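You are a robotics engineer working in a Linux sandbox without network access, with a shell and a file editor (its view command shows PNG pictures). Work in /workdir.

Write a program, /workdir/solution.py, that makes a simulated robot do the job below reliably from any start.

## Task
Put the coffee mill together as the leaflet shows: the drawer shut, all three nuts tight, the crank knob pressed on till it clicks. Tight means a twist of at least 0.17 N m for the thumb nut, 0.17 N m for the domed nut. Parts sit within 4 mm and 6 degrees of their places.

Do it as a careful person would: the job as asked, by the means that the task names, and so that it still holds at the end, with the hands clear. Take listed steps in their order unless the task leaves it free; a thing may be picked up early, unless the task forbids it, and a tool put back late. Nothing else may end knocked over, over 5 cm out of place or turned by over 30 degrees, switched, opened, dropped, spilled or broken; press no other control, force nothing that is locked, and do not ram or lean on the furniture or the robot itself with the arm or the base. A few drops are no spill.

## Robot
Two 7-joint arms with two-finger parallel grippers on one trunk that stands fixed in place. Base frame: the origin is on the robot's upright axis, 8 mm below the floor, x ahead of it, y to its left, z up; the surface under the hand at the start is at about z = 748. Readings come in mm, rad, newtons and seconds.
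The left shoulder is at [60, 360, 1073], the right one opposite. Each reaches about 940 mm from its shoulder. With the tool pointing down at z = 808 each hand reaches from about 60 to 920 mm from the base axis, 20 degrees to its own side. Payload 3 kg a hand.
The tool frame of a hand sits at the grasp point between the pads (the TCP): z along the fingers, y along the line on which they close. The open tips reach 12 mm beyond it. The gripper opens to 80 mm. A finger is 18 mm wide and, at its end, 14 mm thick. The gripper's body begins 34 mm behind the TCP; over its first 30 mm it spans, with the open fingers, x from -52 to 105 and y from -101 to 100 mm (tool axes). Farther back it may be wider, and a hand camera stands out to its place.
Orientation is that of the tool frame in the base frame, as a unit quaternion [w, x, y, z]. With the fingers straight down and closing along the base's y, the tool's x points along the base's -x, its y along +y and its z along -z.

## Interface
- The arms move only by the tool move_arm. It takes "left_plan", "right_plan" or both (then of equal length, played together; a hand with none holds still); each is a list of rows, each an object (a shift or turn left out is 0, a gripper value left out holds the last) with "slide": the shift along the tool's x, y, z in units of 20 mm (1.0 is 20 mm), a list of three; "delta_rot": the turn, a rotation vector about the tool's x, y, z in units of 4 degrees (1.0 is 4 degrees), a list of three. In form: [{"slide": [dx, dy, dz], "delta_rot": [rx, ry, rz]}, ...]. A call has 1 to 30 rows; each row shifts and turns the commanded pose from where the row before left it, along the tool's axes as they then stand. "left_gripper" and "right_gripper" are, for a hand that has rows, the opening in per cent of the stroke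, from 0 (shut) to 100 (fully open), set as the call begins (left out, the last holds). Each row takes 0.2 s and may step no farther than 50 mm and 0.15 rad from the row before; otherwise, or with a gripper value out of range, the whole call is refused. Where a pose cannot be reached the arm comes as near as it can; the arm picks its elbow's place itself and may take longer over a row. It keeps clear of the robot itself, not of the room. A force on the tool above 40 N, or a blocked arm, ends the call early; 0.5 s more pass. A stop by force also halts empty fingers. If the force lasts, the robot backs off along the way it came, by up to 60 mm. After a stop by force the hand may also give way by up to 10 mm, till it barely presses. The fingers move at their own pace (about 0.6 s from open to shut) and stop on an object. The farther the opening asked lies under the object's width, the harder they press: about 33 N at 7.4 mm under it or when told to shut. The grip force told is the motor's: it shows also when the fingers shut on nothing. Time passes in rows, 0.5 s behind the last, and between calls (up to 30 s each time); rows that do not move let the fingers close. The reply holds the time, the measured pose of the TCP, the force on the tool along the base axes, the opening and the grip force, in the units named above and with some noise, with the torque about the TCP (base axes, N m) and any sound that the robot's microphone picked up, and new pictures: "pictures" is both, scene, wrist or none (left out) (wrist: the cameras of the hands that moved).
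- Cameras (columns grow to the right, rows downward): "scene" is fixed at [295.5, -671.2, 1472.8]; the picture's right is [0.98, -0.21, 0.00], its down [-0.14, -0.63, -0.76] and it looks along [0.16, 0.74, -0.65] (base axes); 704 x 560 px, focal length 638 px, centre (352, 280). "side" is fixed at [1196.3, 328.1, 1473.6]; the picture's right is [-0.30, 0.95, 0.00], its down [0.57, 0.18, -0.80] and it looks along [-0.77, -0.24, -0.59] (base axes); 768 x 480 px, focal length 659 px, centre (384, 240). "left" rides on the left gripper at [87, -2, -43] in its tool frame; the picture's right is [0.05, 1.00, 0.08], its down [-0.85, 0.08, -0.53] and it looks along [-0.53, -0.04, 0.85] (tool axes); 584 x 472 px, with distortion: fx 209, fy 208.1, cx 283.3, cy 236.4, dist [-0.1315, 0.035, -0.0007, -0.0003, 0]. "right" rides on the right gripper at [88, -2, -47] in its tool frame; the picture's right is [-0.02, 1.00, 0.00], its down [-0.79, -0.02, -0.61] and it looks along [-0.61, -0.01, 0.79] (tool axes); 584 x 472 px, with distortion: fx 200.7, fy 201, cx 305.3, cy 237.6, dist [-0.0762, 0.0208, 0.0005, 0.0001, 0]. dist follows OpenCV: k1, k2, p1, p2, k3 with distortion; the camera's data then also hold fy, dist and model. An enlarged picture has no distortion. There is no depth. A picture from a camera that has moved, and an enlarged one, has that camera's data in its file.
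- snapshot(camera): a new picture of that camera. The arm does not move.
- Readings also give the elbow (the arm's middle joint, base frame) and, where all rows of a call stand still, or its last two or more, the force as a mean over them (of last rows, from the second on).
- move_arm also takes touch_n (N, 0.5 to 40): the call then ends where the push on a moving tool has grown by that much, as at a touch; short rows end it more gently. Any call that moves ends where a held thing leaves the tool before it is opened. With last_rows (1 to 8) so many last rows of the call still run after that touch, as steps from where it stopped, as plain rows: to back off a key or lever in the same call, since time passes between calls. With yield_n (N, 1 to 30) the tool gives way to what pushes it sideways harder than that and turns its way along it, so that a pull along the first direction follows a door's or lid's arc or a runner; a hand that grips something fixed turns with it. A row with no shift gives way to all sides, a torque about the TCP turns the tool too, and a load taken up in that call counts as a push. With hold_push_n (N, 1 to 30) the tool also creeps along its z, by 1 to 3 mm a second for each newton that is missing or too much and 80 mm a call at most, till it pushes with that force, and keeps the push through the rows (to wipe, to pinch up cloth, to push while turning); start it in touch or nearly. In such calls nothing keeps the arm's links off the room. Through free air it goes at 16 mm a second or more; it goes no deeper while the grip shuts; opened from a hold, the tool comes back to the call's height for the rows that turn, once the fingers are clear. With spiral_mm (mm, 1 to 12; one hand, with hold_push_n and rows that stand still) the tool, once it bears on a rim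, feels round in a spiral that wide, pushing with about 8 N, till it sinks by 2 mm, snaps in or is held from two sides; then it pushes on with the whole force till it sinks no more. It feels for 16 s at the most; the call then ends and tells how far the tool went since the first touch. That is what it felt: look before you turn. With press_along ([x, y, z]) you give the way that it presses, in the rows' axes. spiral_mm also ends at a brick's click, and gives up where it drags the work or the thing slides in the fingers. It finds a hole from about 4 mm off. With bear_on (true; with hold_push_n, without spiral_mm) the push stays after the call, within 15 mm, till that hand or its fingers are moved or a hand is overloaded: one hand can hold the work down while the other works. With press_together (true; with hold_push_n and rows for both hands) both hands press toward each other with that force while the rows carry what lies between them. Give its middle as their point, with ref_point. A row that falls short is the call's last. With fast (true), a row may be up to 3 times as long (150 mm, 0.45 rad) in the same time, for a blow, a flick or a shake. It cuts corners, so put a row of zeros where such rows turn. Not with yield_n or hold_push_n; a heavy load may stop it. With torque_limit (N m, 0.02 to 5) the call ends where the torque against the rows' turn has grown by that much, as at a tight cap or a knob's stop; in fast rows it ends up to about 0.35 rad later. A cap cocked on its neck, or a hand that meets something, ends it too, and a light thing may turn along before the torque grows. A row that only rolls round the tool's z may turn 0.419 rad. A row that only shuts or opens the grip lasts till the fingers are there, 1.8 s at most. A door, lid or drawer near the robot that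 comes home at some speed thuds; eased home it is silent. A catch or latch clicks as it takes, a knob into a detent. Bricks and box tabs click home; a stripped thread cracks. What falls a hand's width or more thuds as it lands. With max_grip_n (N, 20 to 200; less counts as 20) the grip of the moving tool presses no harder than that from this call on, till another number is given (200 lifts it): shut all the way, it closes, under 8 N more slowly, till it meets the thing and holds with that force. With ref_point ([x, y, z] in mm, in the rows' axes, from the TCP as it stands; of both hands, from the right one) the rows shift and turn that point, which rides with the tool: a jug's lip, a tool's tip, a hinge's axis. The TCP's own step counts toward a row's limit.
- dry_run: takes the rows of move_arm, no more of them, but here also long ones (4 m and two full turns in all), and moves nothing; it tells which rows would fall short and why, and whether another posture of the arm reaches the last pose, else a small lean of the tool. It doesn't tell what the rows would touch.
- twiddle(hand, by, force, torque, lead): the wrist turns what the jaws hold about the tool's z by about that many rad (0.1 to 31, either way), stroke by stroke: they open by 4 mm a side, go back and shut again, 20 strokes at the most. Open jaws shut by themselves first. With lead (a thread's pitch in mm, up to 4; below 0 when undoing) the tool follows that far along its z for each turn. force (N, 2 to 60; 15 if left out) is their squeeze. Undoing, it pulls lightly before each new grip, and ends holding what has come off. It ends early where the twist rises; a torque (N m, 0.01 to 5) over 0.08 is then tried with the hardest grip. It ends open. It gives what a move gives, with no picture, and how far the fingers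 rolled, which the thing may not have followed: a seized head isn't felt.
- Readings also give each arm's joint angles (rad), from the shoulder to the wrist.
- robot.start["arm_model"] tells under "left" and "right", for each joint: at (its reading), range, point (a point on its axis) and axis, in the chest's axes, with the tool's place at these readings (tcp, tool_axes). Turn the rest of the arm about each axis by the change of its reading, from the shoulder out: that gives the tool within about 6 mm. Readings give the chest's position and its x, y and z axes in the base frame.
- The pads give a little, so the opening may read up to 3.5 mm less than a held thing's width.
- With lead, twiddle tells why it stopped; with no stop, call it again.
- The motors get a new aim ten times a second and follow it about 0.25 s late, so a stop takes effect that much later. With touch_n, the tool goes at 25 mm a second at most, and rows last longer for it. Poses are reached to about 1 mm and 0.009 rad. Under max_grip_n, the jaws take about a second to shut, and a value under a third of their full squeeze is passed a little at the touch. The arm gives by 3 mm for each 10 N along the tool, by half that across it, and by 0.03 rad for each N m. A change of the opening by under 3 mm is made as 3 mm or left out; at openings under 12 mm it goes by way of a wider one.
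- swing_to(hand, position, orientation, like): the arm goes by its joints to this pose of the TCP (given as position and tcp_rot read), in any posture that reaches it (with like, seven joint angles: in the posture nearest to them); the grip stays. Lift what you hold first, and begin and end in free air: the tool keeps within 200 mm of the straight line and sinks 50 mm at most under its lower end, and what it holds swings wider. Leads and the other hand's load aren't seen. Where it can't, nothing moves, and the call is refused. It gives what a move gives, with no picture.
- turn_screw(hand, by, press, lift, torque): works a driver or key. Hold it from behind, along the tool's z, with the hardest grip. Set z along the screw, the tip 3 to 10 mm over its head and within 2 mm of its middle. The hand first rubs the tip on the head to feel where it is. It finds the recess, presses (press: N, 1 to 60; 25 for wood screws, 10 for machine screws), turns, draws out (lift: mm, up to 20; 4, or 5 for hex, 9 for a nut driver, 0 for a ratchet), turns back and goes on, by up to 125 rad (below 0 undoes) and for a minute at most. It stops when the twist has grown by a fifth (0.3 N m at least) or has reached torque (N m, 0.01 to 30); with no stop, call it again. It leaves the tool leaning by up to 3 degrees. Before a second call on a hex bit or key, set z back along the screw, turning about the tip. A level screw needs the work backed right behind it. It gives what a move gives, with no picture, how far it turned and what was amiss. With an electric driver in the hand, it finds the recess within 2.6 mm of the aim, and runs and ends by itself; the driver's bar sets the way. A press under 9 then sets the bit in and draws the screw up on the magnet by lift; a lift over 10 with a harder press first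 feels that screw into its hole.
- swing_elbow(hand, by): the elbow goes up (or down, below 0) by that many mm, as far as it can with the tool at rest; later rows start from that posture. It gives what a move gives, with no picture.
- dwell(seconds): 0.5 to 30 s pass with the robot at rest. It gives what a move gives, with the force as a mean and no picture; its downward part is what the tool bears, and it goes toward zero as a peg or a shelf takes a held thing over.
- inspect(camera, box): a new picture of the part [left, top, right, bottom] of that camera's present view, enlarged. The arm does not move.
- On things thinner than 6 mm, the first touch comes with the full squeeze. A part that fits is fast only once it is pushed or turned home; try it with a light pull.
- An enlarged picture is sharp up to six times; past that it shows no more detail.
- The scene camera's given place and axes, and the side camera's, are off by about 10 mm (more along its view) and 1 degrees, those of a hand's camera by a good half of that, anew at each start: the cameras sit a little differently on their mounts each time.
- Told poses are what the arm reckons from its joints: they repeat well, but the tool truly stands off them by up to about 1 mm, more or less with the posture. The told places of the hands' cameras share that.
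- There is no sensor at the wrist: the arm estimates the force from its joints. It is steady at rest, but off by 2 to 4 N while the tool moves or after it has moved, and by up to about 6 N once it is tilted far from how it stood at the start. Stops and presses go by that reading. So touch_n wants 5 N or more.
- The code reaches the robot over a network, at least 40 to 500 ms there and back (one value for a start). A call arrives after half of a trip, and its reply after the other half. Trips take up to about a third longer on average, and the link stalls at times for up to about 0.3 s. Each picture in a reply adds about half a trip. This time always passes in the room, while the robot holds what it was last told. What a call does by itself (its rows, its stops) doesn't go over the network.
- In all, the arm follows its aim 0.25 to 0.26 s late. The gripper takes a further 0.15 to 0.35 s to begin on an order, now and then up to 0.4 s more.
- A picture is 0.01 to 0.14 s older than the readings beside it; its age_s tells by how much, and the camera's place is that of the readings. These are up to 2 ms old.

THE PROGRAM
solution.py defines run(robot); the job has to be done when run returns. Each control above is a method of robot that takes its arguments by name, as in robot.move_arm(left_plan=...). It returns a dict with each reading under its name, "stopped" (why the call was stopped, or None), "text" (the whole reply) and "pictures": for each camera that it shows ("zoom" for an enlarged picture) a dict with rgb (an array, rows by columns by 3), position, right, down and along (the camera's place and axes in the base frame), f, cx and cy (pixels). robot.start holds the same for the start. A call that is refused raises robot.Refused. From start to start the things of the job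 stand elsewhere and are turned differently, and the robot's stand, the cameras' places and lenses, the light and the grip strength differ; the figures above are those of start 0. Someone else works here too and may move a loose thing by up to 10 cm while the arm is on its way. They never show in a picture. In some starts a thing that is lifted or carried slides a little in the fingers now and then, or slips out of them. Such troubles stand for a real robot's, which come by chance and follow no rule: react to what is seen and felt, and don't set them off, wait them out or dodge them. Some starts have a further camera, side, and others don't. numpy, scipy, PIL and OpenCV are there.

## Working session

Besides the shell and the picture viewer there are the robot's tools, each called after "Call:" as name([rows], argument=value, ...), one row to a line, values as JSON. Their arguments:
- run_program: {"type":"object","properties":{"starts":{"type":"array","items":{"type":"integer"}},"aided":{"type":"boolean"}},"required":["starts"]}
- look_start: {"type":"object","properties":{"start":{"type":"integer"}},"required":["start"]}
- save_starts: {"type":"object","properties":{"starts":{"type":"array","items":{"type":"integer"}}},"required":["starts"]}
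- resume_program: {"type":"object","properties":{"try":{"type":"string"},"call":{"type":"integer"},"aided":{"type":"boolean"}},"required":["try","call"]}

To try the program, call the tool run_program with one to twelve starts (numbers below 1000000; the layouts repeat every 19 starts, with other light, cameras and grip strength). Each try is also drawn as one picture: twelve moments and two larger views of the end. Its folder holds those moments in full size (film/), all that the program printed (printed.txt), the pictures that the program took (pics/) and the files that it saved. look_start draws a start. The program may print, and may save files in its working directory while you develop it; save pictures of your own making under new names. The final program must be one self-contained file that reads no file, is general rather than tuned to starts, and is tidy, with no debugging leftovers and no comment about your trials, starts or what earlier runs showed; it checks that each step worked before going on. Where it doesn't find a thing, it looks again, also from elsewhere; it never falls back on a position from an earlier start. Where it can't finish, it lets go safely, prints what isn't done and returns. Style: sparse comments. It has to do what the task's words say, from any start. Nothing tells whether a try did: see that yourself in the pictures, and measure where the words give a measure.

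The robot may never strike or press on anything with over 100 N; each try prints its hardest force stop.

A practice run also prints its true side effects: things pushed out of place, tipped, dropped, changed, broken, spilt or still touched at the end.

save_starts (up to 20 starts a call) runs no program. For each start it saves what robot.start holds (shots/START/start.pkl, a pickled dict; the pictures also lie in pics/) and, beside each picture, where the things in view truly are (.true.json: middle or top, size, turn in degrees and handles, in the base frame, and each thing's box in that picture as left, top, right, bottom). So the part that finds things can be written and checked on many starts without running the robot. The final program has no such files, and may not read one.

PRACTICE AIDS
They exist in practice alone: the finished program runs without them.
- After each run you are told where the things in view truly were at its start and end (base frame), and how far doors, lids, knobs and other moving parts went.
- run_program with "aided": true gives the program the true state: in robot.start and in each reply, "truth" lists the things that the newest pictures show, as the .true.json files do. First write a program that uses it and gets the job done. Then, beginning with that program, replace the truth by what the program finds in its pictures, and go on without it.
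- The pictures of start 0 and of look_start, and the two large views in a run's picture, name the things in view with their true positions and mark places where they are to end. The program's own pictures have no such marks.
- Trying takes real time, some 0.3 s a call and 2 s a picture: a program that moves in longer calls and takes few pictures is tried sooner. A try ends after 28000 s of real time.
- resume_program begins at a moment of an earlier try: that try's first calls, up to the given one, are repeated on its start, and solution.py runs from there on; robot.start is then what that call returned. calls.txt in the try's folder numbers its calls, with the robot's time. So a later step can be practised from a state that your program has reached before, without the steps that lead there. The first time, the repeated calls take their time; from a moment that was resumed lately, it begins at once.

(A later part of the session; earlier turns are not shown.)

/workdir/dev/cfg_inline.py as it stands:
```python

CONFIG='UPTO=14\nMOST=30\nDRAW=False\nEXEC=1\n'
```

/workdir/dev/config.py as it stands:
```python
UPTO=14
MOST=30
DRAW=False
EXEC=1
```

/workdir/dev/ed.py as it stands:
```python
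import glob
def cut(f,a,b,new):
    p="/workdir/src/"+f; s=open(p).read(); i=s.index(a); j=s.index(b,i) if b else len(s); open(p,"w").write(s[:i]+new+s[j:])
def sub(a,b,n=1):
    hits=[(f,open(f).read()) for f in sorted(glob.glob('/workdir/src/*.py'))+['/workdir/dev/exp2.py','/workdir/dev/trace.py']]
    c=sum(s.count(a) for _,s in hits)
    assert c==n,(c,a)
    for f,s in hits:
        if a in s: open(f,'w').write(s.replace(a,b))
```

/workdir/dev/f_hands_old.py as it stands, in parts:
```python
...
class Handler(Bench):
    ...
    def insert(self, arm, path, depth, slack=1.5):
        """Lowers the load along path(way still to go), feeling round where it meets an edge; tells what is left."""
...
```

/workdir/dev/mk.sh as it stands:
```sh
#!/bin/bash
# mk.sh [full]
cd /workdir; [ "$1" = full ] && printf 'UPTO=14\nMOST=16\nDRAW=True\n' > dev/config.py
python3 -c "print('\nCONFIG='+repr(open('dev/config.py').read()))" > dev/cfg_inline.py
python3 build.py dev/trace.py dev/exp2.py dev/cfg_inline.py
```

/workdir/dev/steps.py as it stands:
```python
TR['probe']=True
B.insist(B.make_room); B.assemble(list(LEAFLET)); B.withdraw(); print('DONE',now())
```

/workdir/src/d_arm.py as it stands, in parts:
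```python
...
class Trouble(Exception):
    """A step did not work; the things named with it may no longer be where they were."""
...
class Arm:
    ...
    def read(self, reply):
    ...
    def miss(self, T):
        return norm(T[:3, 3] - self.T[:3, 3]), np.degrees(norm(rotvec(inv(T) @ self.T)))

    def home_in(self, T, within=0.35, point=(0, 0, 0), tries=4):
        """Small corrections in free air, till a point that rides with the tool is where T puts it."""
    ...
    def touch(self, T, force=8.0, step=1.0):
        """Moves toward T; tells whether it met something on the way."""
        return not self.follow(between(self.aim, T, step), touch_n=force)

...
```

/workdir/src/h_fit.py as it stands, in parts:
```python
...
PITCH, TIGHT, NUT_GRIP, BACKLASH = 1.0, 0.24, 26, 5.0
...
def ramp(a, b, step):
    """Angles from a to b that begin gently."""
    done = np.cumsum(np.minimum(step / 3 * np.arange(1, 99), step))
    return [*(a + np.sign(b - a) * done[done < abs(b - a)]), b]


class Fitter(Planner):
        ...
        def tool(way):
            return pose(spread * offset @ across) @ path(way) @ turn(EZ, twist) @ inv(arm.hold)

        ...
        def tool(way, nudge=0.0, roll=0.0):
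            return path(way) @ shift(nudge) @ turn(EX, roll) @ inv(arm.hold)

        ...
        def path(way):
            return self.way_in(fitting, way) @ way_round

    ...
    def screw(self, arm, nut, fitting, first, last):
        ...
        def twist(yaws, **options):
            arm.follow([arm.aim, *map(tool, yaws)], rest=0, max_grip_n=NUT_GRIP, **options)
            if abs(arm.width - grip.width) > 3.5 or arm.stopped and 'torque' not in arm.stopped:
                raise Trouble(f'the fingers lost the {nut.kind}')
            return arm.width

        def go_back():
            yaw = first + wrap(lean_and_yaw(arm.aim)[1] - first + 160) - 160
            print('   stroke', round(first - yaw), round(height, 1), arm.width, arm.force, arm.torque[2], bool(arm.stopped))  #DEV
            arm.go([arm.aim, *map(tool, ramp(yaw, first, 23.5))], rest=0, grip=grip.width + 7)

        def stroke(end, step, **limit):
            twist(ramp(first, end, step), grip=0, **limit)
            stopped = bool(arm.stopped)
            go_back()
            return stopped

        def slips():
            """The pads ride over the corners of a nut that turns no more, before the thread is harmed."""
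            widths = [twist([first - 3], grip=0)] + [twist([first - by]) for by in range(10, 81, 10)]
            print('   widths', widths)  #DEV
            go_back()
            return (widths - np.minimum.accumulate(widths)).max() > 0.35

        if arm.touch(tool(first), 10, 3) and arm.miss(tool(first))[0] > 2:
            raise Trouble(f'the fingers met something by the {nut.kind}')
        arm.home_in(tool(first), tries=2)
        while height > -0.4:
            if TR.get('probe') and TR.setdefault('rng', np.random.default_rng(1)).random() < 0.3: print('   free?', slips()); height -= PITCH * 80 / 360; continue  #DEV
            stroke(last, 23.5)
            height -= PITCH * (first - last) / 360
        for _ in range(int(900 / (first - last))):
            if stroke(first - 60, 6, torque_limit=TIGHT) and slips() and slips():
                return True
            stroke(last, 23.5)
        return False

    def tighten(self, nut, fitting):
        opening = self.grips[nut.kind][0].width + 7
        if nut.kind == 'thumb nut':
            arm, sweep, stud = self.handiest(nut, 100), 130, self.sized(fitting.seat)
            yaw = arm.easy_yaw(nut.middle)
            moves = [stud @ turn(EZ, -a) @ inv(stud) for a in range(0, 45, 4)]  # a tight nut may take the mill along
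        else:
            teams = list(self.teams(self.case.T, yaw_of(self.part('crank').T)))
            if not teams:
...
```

Call:
run_program(starts=[151,155,160,161,162,163,164,165])

```text
start 151: the program ran to its end; ended at 1680 s after 1018 calls; force stops 0; side effects: none; picture: runs/075_start151/film.png
truly, at the start (base frame, mm): mill case middle [558.0, -43.0, 823.0], turned -99.0 degrees; grounds drawer middle [521.0, 179.0, 767.0], turned -8.0 degrees; burr ring middle [682.0, 195.0, 760.0], turned -99.0 degrees; burr spindle middle [787.0, 26.0, 812.0], turned -91.0 degrees; bean hopper middle [646.0, 347.0, 767.0], turned 69.0 degrees; bridge bar middle [586.0, -280.0, 761.0], turned -129.0 degrees; half lid middle [388.0, -25.0, 755.0], turned 16.0 degrees; half lid middle [472.0, -422.0, 755.0], turned -76.0 degrees; spacer sleeve middle [345.0, -296.0, 750.0], turned 127.0 degrees; setting ring middle [713.0, -62.0, 747.0], turned -38.0 degrees; crank arm middle [697.0, -172.0, 756.0], turned 170.0 degrees; thumb nut middle [348.0, -180.0, 750.0], turned -75.0 degrees; thumb nut middle [401.0, 113.0, 750.0], turned -111.0 degrees; domed nut middle [682.0, -349.0, 753.0], turned -43.0 degrees; crank knob middle [332.0, -130.0, 757.0], turned 171.0 degrees; parts rest middle [566.0, -263.0, 750.0], turned -129.0 degrees
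truly, at the end (base frame, mm): mill case middle [558.0, -43.0, 823.0], turned -100.0 degrees; grounds drawer middle [537.0, -40.0, 778.0], turned -100.0 degrees; burr ring middle [558.0, -43.0, 833.0], turned -115.0 degrees; burr spindle middle [558.0, -43.0, 865.0], turned 166.0 degrees; bean hopper middle [558.0, -43.0, 860.0], turned 29.0 degrees; bridge bar middle [558.0, -43.0, 888.0], turned -100.0 degrees; half lid middle [589.0, -47.0, 890.0], turned -100.0 degrees; half lid middle [528.0, -38.0, 890.0], turned 80.0 degrees; spacer sleeve middle [558.0, -43.0, 898.0], turned -169.0 degrees; setting ring middle [558.0, -43.0, 909.0], turned 168.0 degrees; crank arm middle [552.0, -83.0, 925.0], turned -99.0 degrees; thumb nut middle [548.0, -100.0, 898.0], turned -163.0 degrees; thumb nut middle [568.0, 14.0, 898.0], turned 132.0 degrees; domed nut middle [558.0, -43.0, 932.0], turned 101.0 degrees; crank knob middle [545.0, -126.0, 940.0], turned -88.0 degrees; parts rest middle [566.0, -263.0, 750.0], turned -129.0 degrees

start 155: the program ran to its end; ended at 1788 s after 980 calls; force stops 0; side effects: none; picture: runs/075_start155/film.png
truly, at the start (base frame, mm): mill case middle [460.0, 325.0, 813.0], turned -102.0 degrees; grounds drawer middle [272.0, 669.0, 756.0], turned 169.0 degrees; burr ring middle [613.0, 344.0, 749.0], turned -152.0 degrees; burr spindle middle [615.0, 576.0, 802.0], turned 170.0 degrees; bean hopper middle [345.0, 489.0, 756.0], turned 49.0 degrees; bridge bar middle [607.0, 143.0, 750.0], turned -83.0 degrees; half lid middle [423.0, -77.0, 745.0], turned 4.0 degrees; half lid middle [552.0, -156.0, 745.0], turned -99.0 degrees; spacer sleeve middle [733.0, 41.0, 739.0], turned -136.0 degrees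; setting ring middle [486.0, 189.0, 737.0], turned 119.0 degrees; crank arm middle [327.0, 319.0, 745.0], turned 60.0 degrees; thumb nut middle [639.0, -32.0, 739.0], turned -95.0 degrees; thumb nut middle [678.0, 218.0, 739.0], turned 165.0 degrees; domed nut middle [357.0, 69.0, 742.0], turned 177.0 degrees; crank knob middle [550.0, 0.0, 747.0], turned -4.0 degrees; spindle holder middle [559.0, 531.0, 744.0], turned -48.0 degrees
truly, at the end (base frame, mm): mill case middle [462.0, 327.0, 813.0], turned -42.0 degrees; grounds drawer middle [447.0, 312.0, 767.0], turned -42.0 degrees; burr ring middle [462.0, 327.0, 823.0], turned 165.0 degrees; burr spindle middle [461.0, 327.0, 856.0], turned 133.0 degrees; bean hopper middle [461.0, 327.0, 851.0], turned 50.0 degrees; bridge bar middle [461.0, 327.0, 879.0], turned -43.0 degrees; half lid middle [441.0, 305.0, 880.0], turned 137.0 degrees; half lid middle [483.0, 349.0, 880.0], turned -43.0 degrees; spacer sleeve middle [461.0, 327.0, 889.0], turned -144.0 degrees; setting ring middle [461.0, 327.0, 900.0], turned 135.0 degrees; crank arm middle [492.0, 300.0, 916.0], turned -41.0 degrees; thumb nut middle [418.0, 367.0, 889.0], turned -5.0 degrees; thumb nut middle [505.0, 287.0, 889.0], turned -161.0 degrees; domed nut middle [461.0, 327.0, 924.0], turned 111.0 degrees; crank knob middle [526.0, 271.0, 931.0], turned -112.0 degrees

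start 160: the program ran to its end; ended at 1533 s after 984 calls; force stops 0; side effects: none; picture: runs/075_start160/film.png
truly, at the start (base frame, mm): mill case middle [712.0, 65.0, 814.0], turned 97.0 degrees; grounds drawer middle [416.0, 50.0, 756.0], turned 7.0 degrees; burr ring middle [609.0, 284.0, 748.0], turned 140.0 degrees; burr spindle middle [388.0, 272.0, 803.0], turned 132.0 degrees; bean hopper middle [497.0, 243.0, 756.0], turned 43.0 degrees; bridge bar middle [728.0, -148.0, 750.0], turned -73.0 degrees; half lid middle [705.0, -371.0, 744.0], turned -11.0 degrees; half lid middle [892.0, -157.0, 744.0], turned -33.0 degrees; spacer sleeve middle [597.0, -222.0, 739.0], turned 23.0 degrees; setting ring middle [834.0, -345.0, 736.0], turned -91.0 degrees; crank arm middle [562.0, -394.0, 745.0], turned -155.0 degrees; thumb nut middle [590.0, -138.0, 739.0], turned 133.0 degrees; thumb nut middle [631.0, -42.0, 739.0], turned 71.0 degrees; domed nut middle [500.0, -347.0, 742.0], turned -131.0 degrees; crank knob middle [474.0, -195.0, 746.0], turned 175.0 degrees; spindle holder middle [646.0, 207.0, 744.0], turned -76.0 degrees
truly, at the end (base frame, mm): mill case middle [633.0, 45.0, 814.0], turned -38.0 degrees; grounds drawer middle [619.0, 28.0, 767.0], turned -38.0 degrees; burr ring middle [632.0, 45.0, 824.0], turned 117.0 degrees; burr spindle middle [632.0, 45.0, 858.0], turned 47.0 degrees; bean hopper middle [631.0, 44.0, 852.0], turned 9.0 degrees; bridge bar middle [632.0, 45.0, 881.0], turned -38.0 degrees; half lid middle [651.0, 70.0, 883.0], turned -38.0 degrees; half lid middle [613.0, 20.0, 883.0], turned 143.0 degrees; spacer sleeve middle [632.0, 45.0, 891.0], turned 58.0 degrees; setting ring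 middle [632.0, 45.0, 902.0], turned -40.0 degrees; crank arm middle [666.0, 20.0, 919.0], turned -37.0 degrees; thumb nut middle [680.0, 8.0, 891.0], turned -40.0 degrees; thumb nut middle [586.0, 82.0, 891.0], turned -119.0 degrees; domed nut middle [632.0, 45.0, 927.0], turned 175.0 degrees; crank knob middle [701.0, -8.0, 934.0], turned -113.0 degrees

start 161: the program ran to its end; ended at 1575 s after 977 calls; force stops 0; side effects: none; picture: runs/075_start161/film.png
truly, at the start (base frame, mm): 
truly, at the end (base frame, mm): mill case middle [656.0, -13.0, 833.0], turned -147.0 degrees; grounds drawer middle [644.0, 6.0, 785.0], turned -147.0 degrees; burr ring middle [656.0, -13.0, 842.0], turned 151.0 degrees; burr spindle middle [656.0, -12.0, 876.0], turned 119.0 degrees; bean hopper middle [657.0, -13.0, 871.0], turned 47.0 degrees; bridge bar middle [656.0, -13.0, 900.0], turned 33.0 degrees; half lid middle [674.0, -40.0, 901.0], turned -147.0 degrees; half lid middle [639.0, 13.0, 901.0], turned 33.0 degrees; spacer sleeve middle [655.0, -13.0, 910.0], turned 173.0 degrees; setting ring middle [656.0, -13.0, 922.0], turned -148.0 degrees; crank arm middle [621.0, -37.0, 938.0], turned -145.0 degrees; thumb nut middle [706.0, 20.0, 910.0], turned -135.0 degrees; thumb nut middle [605.0, -46.0, 910.0], turned -32.0 degrees; domed nut middle [656.0, -13.0, 946.0], turned -69.0 degrees; crank knob middle [584.0, -63.0, 953.0], turned -118.0 degrees

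start 162: the program ran to its end; ended at 1926 s after 1014 calls; force stops 0; side effects: none; picture: runs/075_start162/film.png
truly, at the start (base frame, mm): 
truly, at the end (base frame, mm): mill case middle [612.0, 307.0, 818.0], turned -96.0 degrees; grounds drawer middle [591.0, 308.0, 773.0], turned -96.0 degrees; burr ring middle [612.0, 306.0, 828.0], turned -57.0 degrees; burr spindle middle [612.0, 307.0, 860.0], turned -101.0 degrees; bean hopper middle [613.0, 307.0, 855.0], turned -173.0 degrees; bridge bar middle [612.0, 307.0, 882.0], turned -97.0 degrees; half lid middle [642.0, 303.0, 884.0], turned -96.0 degrees; half lid middle [582.0, 309.0, 884.0], turned 83.0 degrees; spacer sleeve middle [612.0, 307.0, 892.0], turned 101.0 degrees; setting ring middle [612.0, 307.0, 903.0], turned -9.0 degrees; crank arm middle [608.0, 266.0, 919.0], turned -96.0 degrees; thumb nut middle [605.0, 249.0, 892.0], turned 42.0 degrees; thumb nut middle [618.0, 364.0, 892.0], turned -125.0 degrees; domed nut middle [612.0, 307.0, 927.0], turned 179.0 degrees; crank knob middle [604.0, 223.0, 934.0], turned 129.0 degrees

start 163: the program ran to its end; ended at 1584 s after 945 calls; force stops 0; side effects: none; picture: runs/075_start163/film.png
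truly, at the start (base frame, mm): mill case middle [608.0, 129.0, 822.0], turned -65.0 degrees; grounds drawer middle [617.0, 444.0, 762.0], turned -167.0 degrees; burr ring middle [779.0, 169.0, 755.0], turned 173.0 degrees; burr spindle middle [803.0, 331.0, 811.0], turned -14.0 degrees; bean hopper middle [580.0, 277.0, 762.0], turned 74.0 degrees; bridge bar middle [664.0, -121.0, 755.0], turned 63.0 degrees; half lid middle [451.0, -315.0, 750.0], turned 177.0 degrees; half lid middle [730.0, -341.0, 750.0], turned -19.0 degrees; spacer sleeve middle [553.0, -106.0, 745.0], turned -16.0 degrees; setting ring middle [772.0, -113.0, 742.0], turned -87.0 degrees; crank arm middle [780.0, 12.0, 751.0], turned -4.0 degrees; thumb nut middle [750.0, 72.0, 745.0], turned 150.0 degrees; thumb nut middle [525.0, -47.0, 745.0], turned 87.0 degrees; domed nut middle [526.0, -206.0, 747.0], turned -96.0 degrees; crank knob middle [471.0, -77.0, 752.0], turned -126.0 degrees; parts rest middle [660.0, -114.0, 744.0], turned -91.0 degrees
truly, at the end (base frame, mm): mill case middle [617.0, 137.0, 822.0], turned -62.0 degrees; grounds drawer middle [597.0, 127.0, 774.0], turned -62.0 degrees; burr ring middle [617.0, 137.0, 832.0], turned -159.0 degrees; burr spindle middle [617.0, 137.0, 867.0], turned -67.0 degrees; bean hopper middle [617.0, 137.0, 862.0], turned 56.0 degrees; bridge bar middle [617.0, 138.0, 891.0], turned 117.0 degrees; half lid middle [646.0, 152.0, 893.0], turned -63.0 degrees; half lid middle [588.0, 123.0, 893.0], turned 118.0 degrees; spacer sleeve middle [617.0, 137.0, 902.0], turned 48.0 degrees; setting ring middle [617.0, 137.0, 913.0], turned -65.0 degrees; crank arm middle [638.0, 99.0, 930.0], turned -61.0 degrees; thumb nut middle [588.0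, 191.0, 901.0], turned 51.0 degrees; thumb nut middle [645.0, 82.0, 901.0], turned 74.0 degrees; domed nut middle [617.0, 137.0, 938.0], turned 72.0 degrees; crank knob middle [660.0, 59.0, 946.0], turned -109.0 degrees

start 164: the program ran to its end; ended at 1702 s after 965 calls; force stops 0; side effects: none; picture: runs/075_start164/film.png
truly, at the start (base frame, mm): mill case middle [550.0, 185.0, 831.0], turned -87.0 degrees; grounds drawer middle [542.0, 532.0, 773.0], turned -9.0 degrees; burr ring middle [514.0, 414.0, 766.0], turned -89.0 degrees; burr spindle middle [682.0, 266.0, 820.0], turned -83.0 degrees; bean hopper middle [374.0, 242.0, 773.0], turned -25.0 degrees; bridge bar middle [620.0, -31.0, 767.0], turned -116.0 degrees; half lid middle [317.0, -182.0, 762.0], turned 162.0 degrees; half lid middle [462.0, -164.0, 762.0], turned -114.0 degrees; spacer sleeve middle [657.0, 95.0, 756.0], turned -15.0 degrees; setting ring middle [724.0, -166.0, 753.0], turned 10.0 degrees; crank arm middle [623.0, -166.0, 762.0], turned -55.0 degrees; thumb nut middle [374.0, -31.0, 756.0], turned 74.0 degrees; thumb nut middle [441.0, 94.0, 756.0], turned 145.0 degrees; domed nut middle [318.0, 77.0, 759.0], turned 68.0 degrees; crank knob middle [431.0, -2.0, 764.0], turned -79.0 degrees; parts rest middle [609.0, -23.0, 756.0], turned -98.0 degrees
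truly, at the end (base frame, mm): mill case middle [550.0, 185.0, 831.0], turned -86.0 degrees; grounds drawer middle [528.0, 184.0, 785.0], turned -86.0 degrees; burr ring middle [550.0, 184.0, 841.0], turned -114.0 degrees; burr spindle middle [550.0, 185.0, 874.0], turned -91.0 degrees; bean hopper middle [550.0, 184.0, 869.0], turned -51.0 degrees; bridge bar middle [550.0, 185.0, 897.0], turned -87.0 degrees; half lid middle [519.0, 182.0, 899.0], turned 93.0 degrees; half lid middle [582.0, 186.0, 899.0], turned -87.0 degrees; spacer sleeve middle [550.0, 185.0, 908.0], turned -79.0 degrees; setting ring middle [550.0, 185.0, 919.0], turned 0.0 degrees; crank arm middle [553.0, 144.0, 935.0], turned -86.0 degrees; thumb nut middle [546.0, 244.0, 908.0], turned -56.0 degrees; thumb nut middle [553.0, 126.0, 908.0], turned 44.0 degrees; domed nut middle [550.0, 185.0, 943.0], turned 105.0 degrees; crank knob middle [556.0, 99.0, 951.0], turned -75.0 degrees; spindle holder middle [596.0, 384.0, 761.0], turned 78.0 degrees

start 165: the program ran to its end; ended at 1884 s after 1083 calls; force stops 0; side effects: none; picture: runs/075_start165/film.png
truly, at the start (base frame, mm): 
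truly, at the end (base frame, mm): mill case middle [714.0, 340.0, 823.0], turned -178.0 degrees; grounds drawer middle [714.0, 362.0, 777.0], turned -178.0 degrees; burr ring middle [714.0, 340.0, 832.0], turned 32.0 degrees; burr spindle middle [714.0, 340.0, 865.0], turned -2.0 degrees; bean hopper middle [714.0, 340.0, 860.0], turned 15.0 degrees; bridge bar middle [714.0, 340.0, 888.0], turned 2.0 degrees; half lid middle [716.0, 310.0, 890.0], turned -178.0 degrees; half lid middle [712.0, 371.0, 890.0], turned 2.0 degrees; spacer sleeve middle [714.0, 340.0, 898.0], turned -105.0 degrees; setting ring middle [714.0, 340.0, 909.0], turned -180.0 degrees; crank arm middle [673.0, 337.0, 925.0], turned -176.0 degrees; thumb nut middle [656.0, 338.0, 898.0], turned -137.0 degrees; thumb nut middle [773.0, 343.0, 898.0], turned -99.0 degrees; domed nut middle [714.0, 340.0, 933.0], turned 148.0 degrees; crank knob middle [630.0, 335.0, 940.0], turned -133.0 degrees
```

```bash
cd /workdir; for f in runs/075_*/log.txt; do echo $f $(tail -1 $f) $(grep -c TROUBLE $f); done; grep -h "trying again" runs/075_*/log.txt | sort | uniq -c
cat > /tmp/t.py <<'E'
import glob,re,numpy as np
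F=[];Tt=[]
for f in sorted(glob.glob('/workdir/runs/075_*/log.txt')):
    L=open(f).read().splitlines(); cur=[]; fr=[]
    for i,l in enumerate(L):
        m=re.match(r'   stroke (\S+) (\S+) (\S+) \[.*\] (\S+) (\w+)',l)
        if m:
            w=None
            if L[i-1].startswith('   widths'):
                w=np.array(eval(L[i-1][10:])); r=(w-np.minimum.accumulate(w)).max()
            if i+1<len(L) and L[i+1].startswith('   free?'):
                fr.append(f'{r:.1f}@{m[2]}' if r>0.15 else f'{r:.1f}'); F.append((r,w))
            elif float(m[2])<=-0.4:
                cur.append(f'<{r:.1f}>' if w is not None else m[1]+'!'*(m[5]=='True'))
                if w is not None: Tt.append((r,w))
        m=re.match(r'  over (domed|thumb) nut \[(.*?)\]',l)
        if m and cur: print(f[-11:-8],m[1],' '.join(fr).replace('0.','.'),'|',' '.join(cur)); cur=[]; fr=[]
for r,w in sorted(F,key=lambda x:-x[0])[:6]: print('free',w)
for r,w in Tt[:8]: print('end',w)
E
python3 /tmp/t.py
```

```text
runs/075_start151/log.txt DONE t=1680 n=1018 0
runs/075_start155/log.txt DONE t=1788 n=980 0
runs/075_start160/log.txt DONE t=1532 n=984 0
runs/075_start161/log.txt DONE t=1575 n=977 2
runs/075_start162/log.txt DONE t=1926 n=1014 2
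runs/075_start163/log.txt DONE t=1584 n=945 0
runs/075_start164/log.txt DONE t=1702 n=965 0
runs/075_start165/log.txt DONE t=1884 n=1083 1
      1 the drawer is not where it was; trying again
      1 the drawer only pushed the case along; trying again
      1 the fingers lost the thumb nut; trying again
      2 the left arm stopped: the held thing left the tool; trying again
151 thumb .0 .0 | 1! <0.7> <0.7>
151 thumb .0 .0 .0 .0 | 6! <0.7> <0.7>
151 domed .0 .0 .0 .0 .0 .0 .0 .0 .0 .0 | 60 80 60 80 60 80 2! <0.6> <0.6>
155 thumb .0 .7@-.3 | 23! <0.8> <0.7>
155 thumb .0 .0 .0 .7@-.3 | 20! <0.7> <0.7>
155 domed .0 .0 .0 .0 .0 .0 .0 | 31! <0.4> <0.7>
160 thumb .0 .0 | 33! <0.7> <0.8>
160 thumb .0 .0 .0 .0 | 7! <0.8> <0.8>
160 domed .0 .0 .0 .0 .0 .0 .0 | 60 80 60 80 52! <0.0> 80 28! <0.6> <0.5>
161 thumb .0 | 14! <0.9> <0.9>
161 thumb .0 .3@-.1 .9@.2 .9@-.1 | 17! <0.6> <0.9>
161 domed .0 .0 .0 .0 .0 .0 .0 | 80 60 80 15! <0.6> <0.6>
162 thumb .0 .0 | 1! <0.9> <0.9>
162 thumb .0 .0 .0 .0 | 2! <0.9> <0.9>
162 domed .0 .0 .0 .0 .0 .0 .0 | 60 80 60 80 45! <0.0> 80 60 80 3! <0.6> <0.6>
163 thumb .0 | 1! <1.1> <1.1>
163 thumb .0 .0 1.1@.2 1.1@.0 | 17! <1.1> <1.1>
163 domed .0 .0 .0 .0 .0 .0 .0 | 32! <0.8> <0.8>
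164 thumb .0 | 1! <0.8> <0.8>
164 thumb .0 .0 .8@.2 .8@.0 | 20! <0.8> <0.8>
164 domed .0 .0 .0 .0 .0 .0 .0 | 60 80 7! <0.0> 80 8! <0.8> <0.8>
165 thumb .0 | 60 260 5! <0.9> <0.9>
165 thumb .0 .0 .0 .0 | 60 260 6! <0.9> <0.9>
165 domed .0 .0 .0 .0 .0 .0 .0 | 2! <0.0> 80 60 80 60 80 60 80 60 80 23! <0.7> <0.7>
free [23.3 22.9 22.9 23.7 23.3 22.6 23.3 23.7 22.9]
free [23.3 22.9 22.9 23.7 23.3 22.6 23.3 23.7 22.9]
free [22.8 22.2 22.5 22.8 22.8 22.2 22.8 23.1 22.5]
free [22.8 22.2 22.5 22.8 22.8 22.2 22.8 23.1 22.5]
free [22.4 22.4 22.  22.4 22.4 22.  22.  22.8 22.4]
free [22.8 22.4 22.  22.8 22.8 22.  22.  22.8 22.4]
end [22.1 22.1 21.4 21.6 22.1 21.9 21.4 21.9 22.1]
end [22.1 22.1 21.4 21.6 22.1 21.9 21.4 21.9 22.1]
end [21.4 21.4 22.1 22.1 21.4 21.6 22.1 21.9 21.4]
end [21.4 21.4 22.1 22.1 21.4 21.6 22.1 21.9 21.4]
end [20.2 20.  19.6 19.6 20.  20.2 20.  19.6 20. ]
end [19.8 20.  20.  19.6 19.6 19.8 20.2 20.  19.6]
end [22.3 22.1 21.6 22.2 22.4 21.9 21.7 22.3 22.3]
end [22.3 22.2 21.6 22.1 22.3 21.9 21.7 22.3 22.3]
```

```bash
cd /workdir && f=$(grep -l "lost the thumb" runs/075_*/log.txt); n=$(grep -n "lost the thumb" $f | head -1 | cut -d: -f1); echo $f; sed -n "$((n-22)),$((n+30))p" $f | cut -c1-220
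```

```text
runs/075_start161/log.txt
  mill [-0.5   0.21  0.49] yaw 0.4 tilt 0.0 0.51
  over thumb nut [-60.69   0.05 159.56] yaw 0.2 tilt 0.4 [0.66, 0.66, 0.66, 0.66] 
 mounted thumb nut [5.83 0.45 0.39] t=728 n=435
== saved 435 (8, 16) t=728 n=435
  mill [ 0.31 -0.65  0.05] yaw -0.0 tilt 0.0 0.56
  mill [-0.12  0.02  0.12] yaw 0.0 tilt 0.0 0.55
  come over [-60.38   0.14 158.92] yaw 0.2 tilt 0.5 0.67
   stroke 260 5.2 22.5 [ 0.3 -4.1  0.2] -0.05 False
   widths [22.2, 22.2, 22.2, 22.2, 22.2, 22.2, 22.2, 22.2, 22.2]
   stroke 80 4.5 22.2 [-1.  -0.6  0.2] -0.02 False
   free? False
   stroke 260 4.2 22.2 [ 1.1 -1.3 -1. ] 0.11 False
   stroke 260 3.5 22.2 [ 4.9 -1.4 -1.2] -0.02 False
   stroke 260 2.8 22.2 [ 4.1 -3.  -2. ] -0.05 False
   stroke 260 2.1 22.2 [ 2.7  0.8 -0.4] -0.06 False
   stroke 260 1.4 22.2 [ 6.3 -0.9 -1.4] 0.04 False
   stroke 260 0.6 22.2 [ 7.2 -2.5 -2.4] 0.08 False
   widths [22.8, 22.8, 22.8, 22.8, 22.8, 22.8, 22.8, 22.8, 23.1]
   stroke 80 -0.1 23.1 [-1.5  7.4 -2.5] 0.12 False
   free? False
   > 827.8 left stopped in row 7 (left hand): the held thing left the tool; the commanded pose is now the measured one
fit_part>tighten>screw>stroke>twist
the fingers lost the thumb nut; trying again
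!! TROUBLE t=831 n=482 fit_part 
== saved 482 (8, None) t=831 n=482
  mill [-2.    0.1  -0.31] yaw 2.1 tilt 0.0 0.61
  on mill? [-60.35  -0.48 153.75] yaw 0.0 tilt 0.4 0.7
== saved 505 (8, 16) t=853 n=505
  mill [-0.12 -0.14 -0.26] yaw 0.0 tilt 0.0 0.55
  mill [ 0.04  0.02 -0.13] yaw -0.0 tilt 0.0 0.58
  come over [-60.32  -0.19 153.9 ] yaw 0.0 tilt 0.3 0.73
   widths [22.8, 22.2, 22.5, 22.8, 22.8, 22.2, 22.8, 23.1, 22.5]
   stroke 80 0.2 22.5 [-0.2 -2.9 -0.5] -0.03 False
   free? True
   widths [22.8, 22.2, 22.5, 22.8, 22.8, 22.2, 22.8, 23.1, 22.5]
   stroke 80 -0.1 22.5 [ 0.3 -2.7  0. ] -0.03 False
   free? True
   stroke 260 -0.3 22.5 [0.2 1.7 0.1] -0.05 False
   > 903.4 right stopped in row 7 (right hand): the torque grew by the amount asked; the commanded pose is now the measured one
   stroke 17 -1.0 22.2 [ 0.3 -2.   1.4] 0.14 True
   widths [22.8, 22.5, 22.2, 22.8, 22.8, 22.2, 22.5, 22.8, 22.5]
   stroke 80 -1.0 22.5 [-0.6 -2.8 -0.1] -0.09 False
   widths [23.1, 22.5, 22.2, 22.8, 22.8, 22.2, 22.5, 23.1, 22.8]
   stroke 80 -1.0 22.8 [-1.  -1.9 -0.8] 0.02 False
  mill [-0.19 -0.14 -0.01] yaw -0.0 tilt 0.0 0.58
  over thumb nut [-60.45  -0.16 153.71] yaw -0.0 tilt 0.3 [0.73, 0.73, 0.73] 
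== saved 565 (7, None) t=940 n=565
take lid left 2.0 lean 0 open 14 t=940 n=565
  see lid [ 448.27 -250.58  749.92] yaw -126.2 tilt 0.0 0.64 0.0
  see lid [ 447.98 -250.46  749.92] yaw -126.2 tilt 0.0 0.64 0.0
  width 12.0 12.2 43.8 z -0.3
  inhand [0.23 0.36 0.01] yaw 0.2 tilt 0.5 0.62 12.0 vs grip [-0.24 -0.25 -0.61] yaw -0.3 tilt 0.7
  mill [-0.05  0.08  0.46] yaw 0.0 tilt 0.0 0.52
```

```bash
cd /workdir && cat > /tmp/e.py <<'E'
import sys; sys.path.insert(0,'/workdir/dev')
from ed import *
cut('h_fit.py','        def stroke(end, step, **limit):','    def tighten(self','''        def slips():
            """The pads ride over the corners of a nut that turns no more, before the thread is harmed."""
            widths = [twist([first - 3], grip=0)] + [twist([first - by]) for by in range(10, 81, 10)]
            print('   widths', widths)  #DEV
            go_back()
            return (widths - np.minimum.accumulate(widths)).max() > 0.35

        def resists():
            twist(ramp(first, first - 60, 6), grip=0, torque_limit=TIGHT)
            stopped = arm.stopped
            go_back()
            return bool(stopped)

        if arm.touch(tool(first), 10, 3) and arm.miss(tool(first))[0] > 2:
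            raise Trouble(f'the fingers met something by the {nut.kind}')
        arm.home_in(tool(first), tries=2)
        lead = PITCH * (first - last) / 360
        while height > 0.5 + lead:
            twist(ramp(first, last, 23.5), grip=0)
            go_back()
            height -= lead
        height = 0.0
        return any(slips() and resists() and slips() for _ in range(24))

''')
E
python3 /tmp/e.py; grep -n "def screw" -A48 src/h_fit.py | cut -c1-170; cp dev/steps_drops.py dev/steps.py; printf 'UPTO=14\nMOST=70\nDRAW=False\nEXEC=1\nROWS=(4,10)\nSHARE=1.0\nALWAYS=()\n' > dev/config.py; dev/mk.sh
```

```text
352:    def screw(self, arm, nut, fitting, first, last):
353-        """Runs the nut down in strokes between two yaws; tells whether it then stands the twist that makes it tight."""
354-        seat, height = self.way_in(fitting, 0.0)[:3, 3], max(self.off_seat(nut, fitting)[0], 0)
355-        grip = self.grips[nut.kind][0]
356-
357-        def tool(yaw):
358-            return tool_pose(seat + (max(height - 0.6, 0) + grip.G[2, 3]) * EZ, yaw)
359-
360-        def twist(yaws, **options):
361-            arm.follow([arm.aim, *map(tool, yaws)], rest=0, max_grip_n=NUT_GRIP, **options)
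362-            if abs(arm.width - grip.width) > 3.5 or arm.stopped and 'torque' not in arm.stopped:
363-                raise Trouble(f'the fingers lost the {nut.kind}')
364-            return arm.width
365-
366-        def go_back():
367-            yaw = first + wrap(lean_and_yaw(arm.aim)[1] - first + 160) - 160
368-            print('   stroke', round(first - yaw), round(height, 1), arm.width, arm.force, arm.torque[2], bool(arm.stopped))  #DEV
369-            arm.go([arm.aim, *map(tool, ramp(yaw, first, 23.5))], rest=0, grip=grip.width + 7)
370-
371-        def slips():
372-            """The pads ride over the corners of a nut that turns no more, before the thread is harmed."""
373-            widths = [twist([first - 3], grip=0)] + [twist([first - by]) for by in range(10, 81, 10)]
374-            print('   widths', widths)  #DEV
375-            go_back()
376-            return (widths - np.minimum.accumulate(widths)).max() > 0.35
377-
378-        def resists():
379-            twist(ramp(first, first - 60, 6), grip=0, torque_limit=TIGHT)
380-            stopped = arm.stopped
381-            go_back()
382-            return bool(stopped)
383-
384-        if arm.touch(tool(first), 10, 3) and arm.miss(tool(first))[0] > 2:
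385-            raise Trouble(f'the fingers met something by the {nut.kind}')
386-        arm.home_in(tool(first), tries=2)
387-        lead = PITCH * (first - last) / 360
388-        while height > 0.5 + lead:
389-            twist(ramp(first, last, 23.5), grip=0)
390-            go_back()
391-            height -= lead
392-        height = 0.0
393-        return any(slips() and resists() and slips() for _ in range(24))
394-
395-    def tighten(self, nut, fitting):
396-        opening = self.grips[nut.kind][0].width + 7
397-        if nut.kind == 'thumb nut':
398-            arm, sweep, stud = self.handiest(nut, 100), 130, self.sized(fitting.seat)
399-            yaw = arm.easy_yaw(nut.middle)
400-            moves = [stud @ turn(EZ, -a) @ inv(stud) for a in range(0, 45, 4)]  # a tight nut may take the mill along
2785 lines
```

```bash
cd /workdir && cat > /tmp/e.py <<'E'
import sys; sys.path.insert(0,'/workdir/dev')
from ed import *
sub('''        height = 0.0
        return any(slips()''','''        return any(slips()''')
E
python3 /tmp/e.py; dev/mk.sh
```

```text
2784 lines
```

Call:
run_program(starts=[155,151,157,158,159,160,161,162])

```text
start 155: the program ran to its end; ended at 2500 s after 1387 calls; force stops 0; side effects: none; picture: runs/076_start155/film.png
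truly, at the start (base frame, mm): mill case middle [460.0, 325.0, 813.0], turned -102.0 degrees; grounds drawer middle [272.0, 669.0, 756.0], turned 169.0 degrees; burr ring middle [613.0, 344.0, 749.0], turned -152.0 degrees; burr spindle middle [615.0, 576.0, 802.0], turned 170.0 degrees; bean hopper middle [345.0, 489.0, 756.0], turned 49.0 degrees; bridge bar middle [607.0, 143.0, 750.0], turned -83.0 degrees; half lid middle [423.0, -77.0, 745.0], turned 4.0 degrees; half lid middle [552.0, -156.0, 745.0], turned -99.0 degrees; spacer sleeve middle [733.0, 41.0, 739.0], turned -136.0 degrees; setting ring middle [486.0, 189.0, 737.0], turned 119.0 degrees; crank arm middle [327.0, 319.0, 745.0], turned 60.0 degrees; thumb nut middle [639.0, -32.0, 739.0], turned -95.0 degrees; thumb nut middle [678.0, 218.0, 739.0], turned 165.0 degrees; domed nut middle [357.0, 69.0, 742.0], turned 177.0 degrees; crank knob middle [550.0, 0.0, 747.0], turned -4.0 degrees; spindle holder middle [559.0, 531.0, 744.0], turned -48.0 degrees
truly, at the end (base frame, mm): mill case middle [482.0, 369.0, 813.0], turned -27.0 degrees; grounds drawer middle [472.0, 351.0, 767.0], turned -27.0 degrees; burr ring middle [482.0, 370.0, 823.0], turned -43.0 degrees; burr spindle middle [482.0, 369.0, 856.0], turned 148.0 degrees; bean hopper middle [482.0, 370.0, 851.0], turned 56.0 degrees; bridge bar middle [482.0, 369.0, 879.0], turned -27.0 degrees; half lid middle [497.0, 397.0, 880.0], turned -27.0 degrees; half lid middle [468.0, 342.0, 880.0], turned 153.0 degrees; spacer sleeve middle [482.0, 369.0, 889.0], turned -160.0 degrees; setting ring middle [482.0, 369.0, 900.0], turned -118.0 degrees; crank arm middle [519.0, 352.0, 916.0], turned -26.0 degrees; thumb nut middle [534.0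, 343.0, 889.0], turned 25.0 degrees; thumb nut middle [430.0, 396.0, 889.0], turned -154.0 degrees; domed nut middle [482.0, 369.0, 924.0], turned 128.0 degrees; crank knob middle [559.0, 332.0, 931.0], turned -174.0 degrees

start 151: the program ran to its end; ended at 1014 s after 528 calls; force stops 0; side effects: wj mill hopper is still touched; picture: runs/076_start151/film.png
truly, at the start (base frame, mm): mill case middle [558.0, -43.0, 823.0], turned -99.0 degrees; grounds drawer middle [521.0, 179.0, 767.0], turned -8.0 degrees; burr ring middle [682.0, 195.0, 760.0], turned -99.0 degrees; burr spindle middle [787.0, 26.0, 812.0], turned -91.0 degrees; bean hopper middle [646.0, 347.0, 767.0], turned 69.0 degrees; bridge bar middle [586.0, -280.0, 761.0], turned -129.0 degrees; half lid middle [388.0, -25.0, 755.0], turned 16.0 degrees; half lid middle [472.0, -422.0, 755.0], turned -76.0 degrees; spacer sleeve middle [345.0, -296.0, 750.0], turned 127.0 degrees; setting ring middle [713.0, -62.0, 747.0], turned -38.0 degrees; crank arm middle [697.0, -172.0, 756.0], turned 170.0 degrees; thumb nut middle [348.0, -180.0, 750.0], turned -75.0 degrees; thumb nut middle [401.0, 113.0, 750.0], turned -111.0 degrees; domed nut middle [682.0, -349.0, 753.0], turned -43.0 degrees; crank knob middle [332.0, -130.0, 757.0], turned 171.0 degrees; parts rest middle [566.0, -263.0, 750.0], turned -129.0 degrees
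truly, at the end (base frame, mm): mill case middle [559.0, -43.0, 823.0], turned -99.0 degrees; grounds drawer middle [538.0, -40.0, 778.0], turned -99.0 degrees; burr ring middle [559.0, -44.0, 833.0], turned -114.0 degrees; burr spindle middle [559.0, -43.0, 865.0], turned 175.0 degrees; bean hopper middle [532.0, 302.0, 781.0], turned 88.0 degrees; bridge bar middle [586.0, -280.0, 761.0], turned -129.0 degrees; half lid middle [432.0, -224.0, 755.0], turned -30.0 degrees; half lid middle [472.0, -422.0, 755.0], turned -76.0 degrees; spacer sleeve middle [345.0, -296.0, 750.0], turned 127.0 degrees; setting ring middle [713.0, -62.0, 747.0], turned -38.0 degrees; crank arm middle [697.0, -172.0, 756.0], turned 170.0 degrees; thumb nut middle [348.0, -180.0, 750.0], turned -75.0 degrees; thumb nut middle [401.0, 113.0, 750.0], turned -111.0 degrees; domed nut middle [682.0, -349.0, 753.0], turned -43.0 degrees; crank knob middle [332.0, -130.0, 757.0], turned 171.0 degrees; spindle holder middle [720.0, 60.0, 755.0], turned -112.0 degrees

start 157: the program ran to its end; ended at 869 s after 496 calls; force stops 0; side effects: wj mill hopper is still touched; picture: runs/076_start157/film.png
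truly, at the start (base frame, mm): mill case middle [557.0, 62.0, 819.0], turned 22.0 degrees; grounds drawer middle [466.0, 265.0, 759.0], turned -46.0 degrees; burr ring middle [485.0, 464.0, 752.0], turned 44.0 degrees; burr spindle middle [643.0, 383.0, 808.0], turned -39.0 degrees; bean hopper middle [624.0, 503.0, 759.0], turned -94.0 degrees; bridge bar middle [633.0, -176.0, 752.0], turned -96.0 degrees; half lid middle [390.0, -334.0, 747.0], turned -109.0 degrees; half lid middle [540.0, -349.0, 747.0], turned 69.0 degrees; spacer sleeve middle [400.0, -28.0, 742.0], turned -178.0 degrees; setting ring middle [506.0, -96.0, 739.0], turned 6.0 degrees; crank arm middle [766.0, 61.0, 748.0], turned -64.0 degrees; thumb nut middle [568.0, -56.0, 742.0], turned -109.0 degrees; thumb nut middle [407.0, 122.0, 742.0], turned -41.0 degrees; domed nut middle [666.0, -374.0, 745.0], turned 118.0 degrees; crank knob middle [766.0, -33.0, 749.0], turned 119.0 degrees; parts rest middle [607.0, -173.0, 741.0], turned -96.0 degrees
truly, at the end (base frame, mm): mill case middle [558.0, 120.0, 819.0], turned 36.0 degrees; grounds drawer middle [571.0, 102.0, 771.0], turned 36.0 degrees; burr ring middle [558.0, 118.0, 829.0], turned -23.0 degrees; burr spindle middle [557.0, 120.0, 864.0], turned -53.0 degrees; bean hopper middle [712.0, 369.0, 774.0], turned -9.0 degrees; bridge bar middle [633.0, -176.0, 752.0], turned -96.0 degrees; half lid middle [390.0, -334.0, 747.0], turned -109.0 degrees; half lid middle [540.0, -349.0, 747.0], turned 69.0 degrees; spacer sleeve middle [400.0, -28.0, 742.0], turned -178.0 degrees; setting ring middle [506.0, -96.0, 739.0], turned 6.0 degrees; crank arm middle [766.0, 61.0, 748.0], turned -64.0 degrees; thumb nut middle [568.0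, -56.0, 742.0], turned -109.0 degrees; thumb nut middle [407.0, 122.0, 742.0], turned -41.0 degrees; domed nut middle [666.0, -374.0, 745.0], turned 118.0 degrees; crank knob middle [766.0, -33.0, 749.0], turned 119.0 degrees; spindle holder middle [727.0, 196.0, 747.0], turned -84.0 degrees

start 158: the program ran to its end; ended at 938 s after 532 calls; force stops 1, the hardest at 40 N; side effects: wj mill hopper is still touched; picture: runs/076_start158/film.png
truly, at the start (base frame, mm): mill case middle [712.0, 102.0, 817.0], turned 135.0 degrees; grounds drawer middle [402.0, 289.0, 757.0], turned -70.0 degrees; burr ring middle [465.0, 106.0, 750.0], turned -66.0 degrees; burr spindle middle [562.0, 164.0, 806.0], turned 44.0 degrees; bean hopper middle [439.0, 489.0, 757.0], turned 162.0 degrees; bridge bar middle [604.0, -101.0, 751.0], turned -62.0 degrees; half lid middle [453.0, -297.0, 745.0], turned -71.0 degrees; half lid middle [659.0, -322.0, 745.0], turned -120.0 degrees; spacer sleeve middle [730.0, -106.0, 740.0], turned 41.0 degrees; setting ring middle [516.0, 46.0, 737.0], turned 119.0 degrees; crank arm middle [504.0, 7.0, 751.0], turned -109.0 degrees; thumb nut middle [844.0, -130.0, 740.0], turned 33.0 degrees; thumb nut middle [532.0, 257.0, 740.0], turned 77.0 degrees; domed nut middle [825.0, -35.0, 743.0], turned 143.0 degrees; crank knob middle [403.0, -35.0, 747.0], turned 128.0 degrees; parts rest middle [579.0, -114.0, 740.0], turned -62.0 degrees
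truly, at the end (base frame, mm): mill case middle [652.0, 101.0, 817.0], turned 30.0 degrees; grounds drawer middle [663.0, 82.0, 769.0], turned 30.0 degrees; burr ring middle [651.0, 101.0, 827.0], turned -142.0 degrees; burr spindle middle [652.0, 101.0, 862.0], turned 29.0 degrees; bean hopper middle [500.0, 601.0, 772.0], turned 156.0 degrees; bridge bar middle [604.0, -101.0, 751.0], turned -62.0 degrees; half lid middle [453.0, -297.0, 745.0], turned -71.0 degrees; half lid middle [659.0, -322.0, 745.0], turned -120.0 degrees; spacer sleeve middle [708.0, -201.0, 740.0], turned 39.0 degrees; setting ring middle [516.0, 46.0, 737.0], turned 119.0 degrees; crank arm middle [504.0, 7.0, 751.0], turned -109.0 degrees; thumb nut middle [844.0, -130.0, 740.0], turned 33.0 degrees; thumb nut middle [532.0, 257.0, 740.0], turned 77.0 degrees; domed nut middle [825.0, -35.0, 743.0], turned 143.0 degrees; crank knob middle [403.0, -35.0, 747.0], turned 128.0 degrees; spindle holder middle [651.0, 266.0, 745.0], turned -77.0 degrees

start 159: the program ran to its end; ended at 2558 s after 1460 calls; force stops 0; side effects: none; picture: runs/076_start159/film.png
truly, at the start (base frame, mm): mill case middle [615.0, 68.0, 816.0], turned 161.0 degrees; grounds drawer middle [403.0, 169.0, 759.0], turned 65.0 degrees; burr ring middle [730.0, 357.0, 752.0], turned -26.0 degrees; burr spindle middle [648.0, 384.0, 805.0], turned 67.0 degrees; bean hopper middle [366.0, 326.0, 759.0], turned -172.0 degrees; bridge bar middle [645.0, -126.0, 753.0], turned -94.0 degrees; half lid middle [615.0, -312.0, 748.0], turned -156.0 degrees; half lid middle [526.0, -354.0, 748.0], turned -109.0 degrees; spacer sleeve middle [341.0, -16.0, 742.0], turned 109.0 degrees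; setting ring middle [437.0, -51.0, 740.0], turned -75.0 degrees; crank arm middle [354.0, -338.0, 748.0], turned 123.0 degrees; thumb nut middle [714.0, -188.0, 742.0], turned 5.0 degrees; thumb nut middle [381.0, -327.0, 742.0], turned 94.0 degrees; domed nut middle [526.0, 133.0, 745.0], turned 178.0 degrees; crank knob middle [443.0, -225.0, 750.0], turned -95.0 degrees; spindle holder middle [564.0, 234.0, 747.0], turned -126.0 degrees
truly, at the end (base frame, mm): mill case middle [677.0, 67.0, 816.0], turned -78.0 degrees; grounds drawer middle [657.0, 62.0, 770.0], turned -78.0 degrees; burr ring middle [677.0, 67.0, 826.0], turned -27.0 degrees; burr spindle middle [677.0, 67.0, 859.0], turned 7.0 degrees; bean hopper middle [677.0, 67.0, 854.0], turned 158.0 degrees; bridge bar middle [677.0, 67.0, 882.0], turned -78.0 degrees; half lid middle [708.0, 73.0, 883.0], turned -78.0 degrees; half lid middle [647.0, 61.0, 883.0], turned 102.0 degrees; spacer sleeve middle [677.0, 67.0, 892.0], turned 169.0 degrees; setting ring middle [677.0, 67.0, 903.0], turned 10.0 degrees; crank arm middle [686.0, 27.0, 919.0], turned -77.0 degrees; thumb nut middle [690.0, 10.0, 892.0], turned 120.0 degrees; thumb nut middle [665.0, 125.0, 892.0], turned 147.0 degrees; domed nut middle [677.0, 67.0, 927.0], turned 32.0 degrees; crank knob middle [696.0, -16.0, 934.0], turned -48.0 degrees

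start 160: the program ran to its end; ended at 2059 s after 1344 calls; force stops 0; side effects: none; picture: runs/076_start160/film.png
truly, at the start (base frame, mm): mill case middle [712.0, 65.0, 814.0], turned 97.0 degrees; grounds drawer middle [416.0, 50.0, 756.0], turned 7.0 degrees; burr ring middle [609.0, 284.0, 748.0], turned 140.0 degrees; burr spindle middle [388.0, 272.0, 803.0], turned 132.0 degrees; bean hopper middle [497.0, 243.0, 756.0], turned 43.0 degrees; bridge bar middle [728.0, -148.0, 750.0], turned -73.0 degrees; half lid middle [705.0, -371.0, 744.0], turned -11.0 degrees; half lid middle [892.0, -157.0, 744.0], turned -33.0 degrees; spacer sleeve middle [597.0, -222.0, 739.0], turned 23.0 degrees; setting ring middle [834.0, -345.0, 736.0], turned -91.0 degrees; crank arm middle [562.0, -394.0, 745.0], turned -155.0 degrees; thumb nut middle [590.0, -138.0, 739.0], turned 133.0 degrees; thumb nut middle [631.0, -42.0, 739.0], turned 71.0 degrees; domed nut middle [500.0, -347.0, 742.0], turned -131.0 degrees; crank knob middle [474.0, -195.0, 746.0], turned 175.0 degrees; spindle holder middle [646.0, 207.0, 744.0], turned -76.0 degrees
truly, at the end (base frame, mm): mill case middle [632.0, 46.0, 814.0], turned -39.0 degrees; grounds drawer middle [618.0, 29.0, 767.0], turned -39.0 degrees; burr ring middle [632.0, 45.0, 824.0], turned 103.0 degrees; burr spindle middle [632.0, 46.0, 858.0], turned 46.0 degrees; bean hopper middle [633.0, 46.0, 852.0], turned 3.0 degrees; bridge bar middle [633.0, 46.0, 881.0], turned -39.0 degrees; half lid middle [653.0, 71.0, 883.0], turned -39.0 degrees; half lid middle [612.0, 22.0, 883.0], turned 141.0 degrees; spacer sleeve middle [633.0, 46.0, 891.0], turned 60.0 degrees; setting ring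 middle [632.0, 46.0, 902.0], turned -40.0 degrees; crank arm middle [665.0, 20.0, 919.0], turned -38.0 degrees; thumb nut middle [679.0, 8.0, 891.0], turned -50.0 degrees; thumb nut middle [586.0, 83.0, 891.0], turned -82.0 degrees; domed nut middle [632.0, 46.0, 927.0], turned -174.0 degrees; crank knob middle [701.0, -8.0, 934.0], turned -86.0 degrees

start 161: the program ran to its end; ended at 1979 s after 1287 calls; force stops 0; side effects: none; picture: runs/076_start161/film.png
truly, at the start (base frame, mm): 
truly, at the end (base frame, mm): mill case middle [637.0, -14.0, 833.0], turned -137.0 degrees; grounds drawer middle [622.0, 2.0, 785.0], turned -137.0 degrees; burr ring middle [636.0, -14.0, 842.0], turned 163.0 degrees; burr spindle middle [637.0, -13.0, 876.0], turned 127.0 degrees; bean hopper middle [636.0, -13.0, 871.0], turned -55.0 degrees; bridge bar middle [637.0, -13.0, 900.0], turned 42.0 degrees; half lid middle [659.0, -37.0, 901.0], turned -138.0 degrees; half lid middle [616.0, 10.0, 901.0], turned 42.0 degrees; spacer sleeve middle [637.0, -13.0, 910.0], turned 103.0 degrees; setting ring middle [637.0, -14.0, 922.0], turned -139.0 degrees; crank arm middle [606.0, -43.0, 938.0], turned -137.0 degrees; thumb nut middle [682.0, 27.0, 910.0], turned -125.0 degrees; thumb nut middle [593.0, -54.0, 910.0], turned -1.0 degrees; domed nut middle [637.0, -14.0, 946.0], turned -72.0 degrees; crank knob middle [574.0, -74.0, 954.0], turned 45.0 degrees

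start 162: the program ran to its end; ended at 1843 s after 954 calls; force stops 1, the hardest at 40 N; side effects: none; picture: runs/076_start162/film.png
truly, at the start (base frame, mm): 
truly, at the end (base frame, mm): mill case middle [614.0, 307.0, 818.0], turned -95.0 degrees; grounds drawer middle [593.0, 310.0, 773.0], turned -95.0 degrees; burr ring middle [614.0, 307.0, 828.0], turned 153.0 degrees; burr spindle middle [614.0, 307.0, 860.0], turned -104.0 degrees; bean hopper middle [614.0, 308.0, 855.0], turned -136.0 degrees; bridge bar middle [615.0, 307.0, 882.0], turned -95.0 degrees; half lid middle [644.0, 304.0, 884.0], turned -95.0 degrees; half lid middle [584.0, 311.0, 884.0], turned 85.0 degrees; spacer sleeve middle [614.0, 307.0, 892.0], turned 169.0 degrees; setting ring middle [802.0, -57.0, 743.0], turned -8.0 degrees; crank arm middle [748.0, -77.0, 751.0], turned -59.0 degrees; thumb nut middle [609.0, 250.0, 892.0], turned 48.0 degrees; thumb nut middle [619.0, 365.0, 892.0], turned -125.0 degrees; domed nut middle [704.0, -128.0, 748.0], turned 112.0 degrees; crank knob middle [419.0, 44.0, 753.0], turned 147.0 degrees; parts rest middle [623.0, 39.0, 746.0], turned -83.0 degrees
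```

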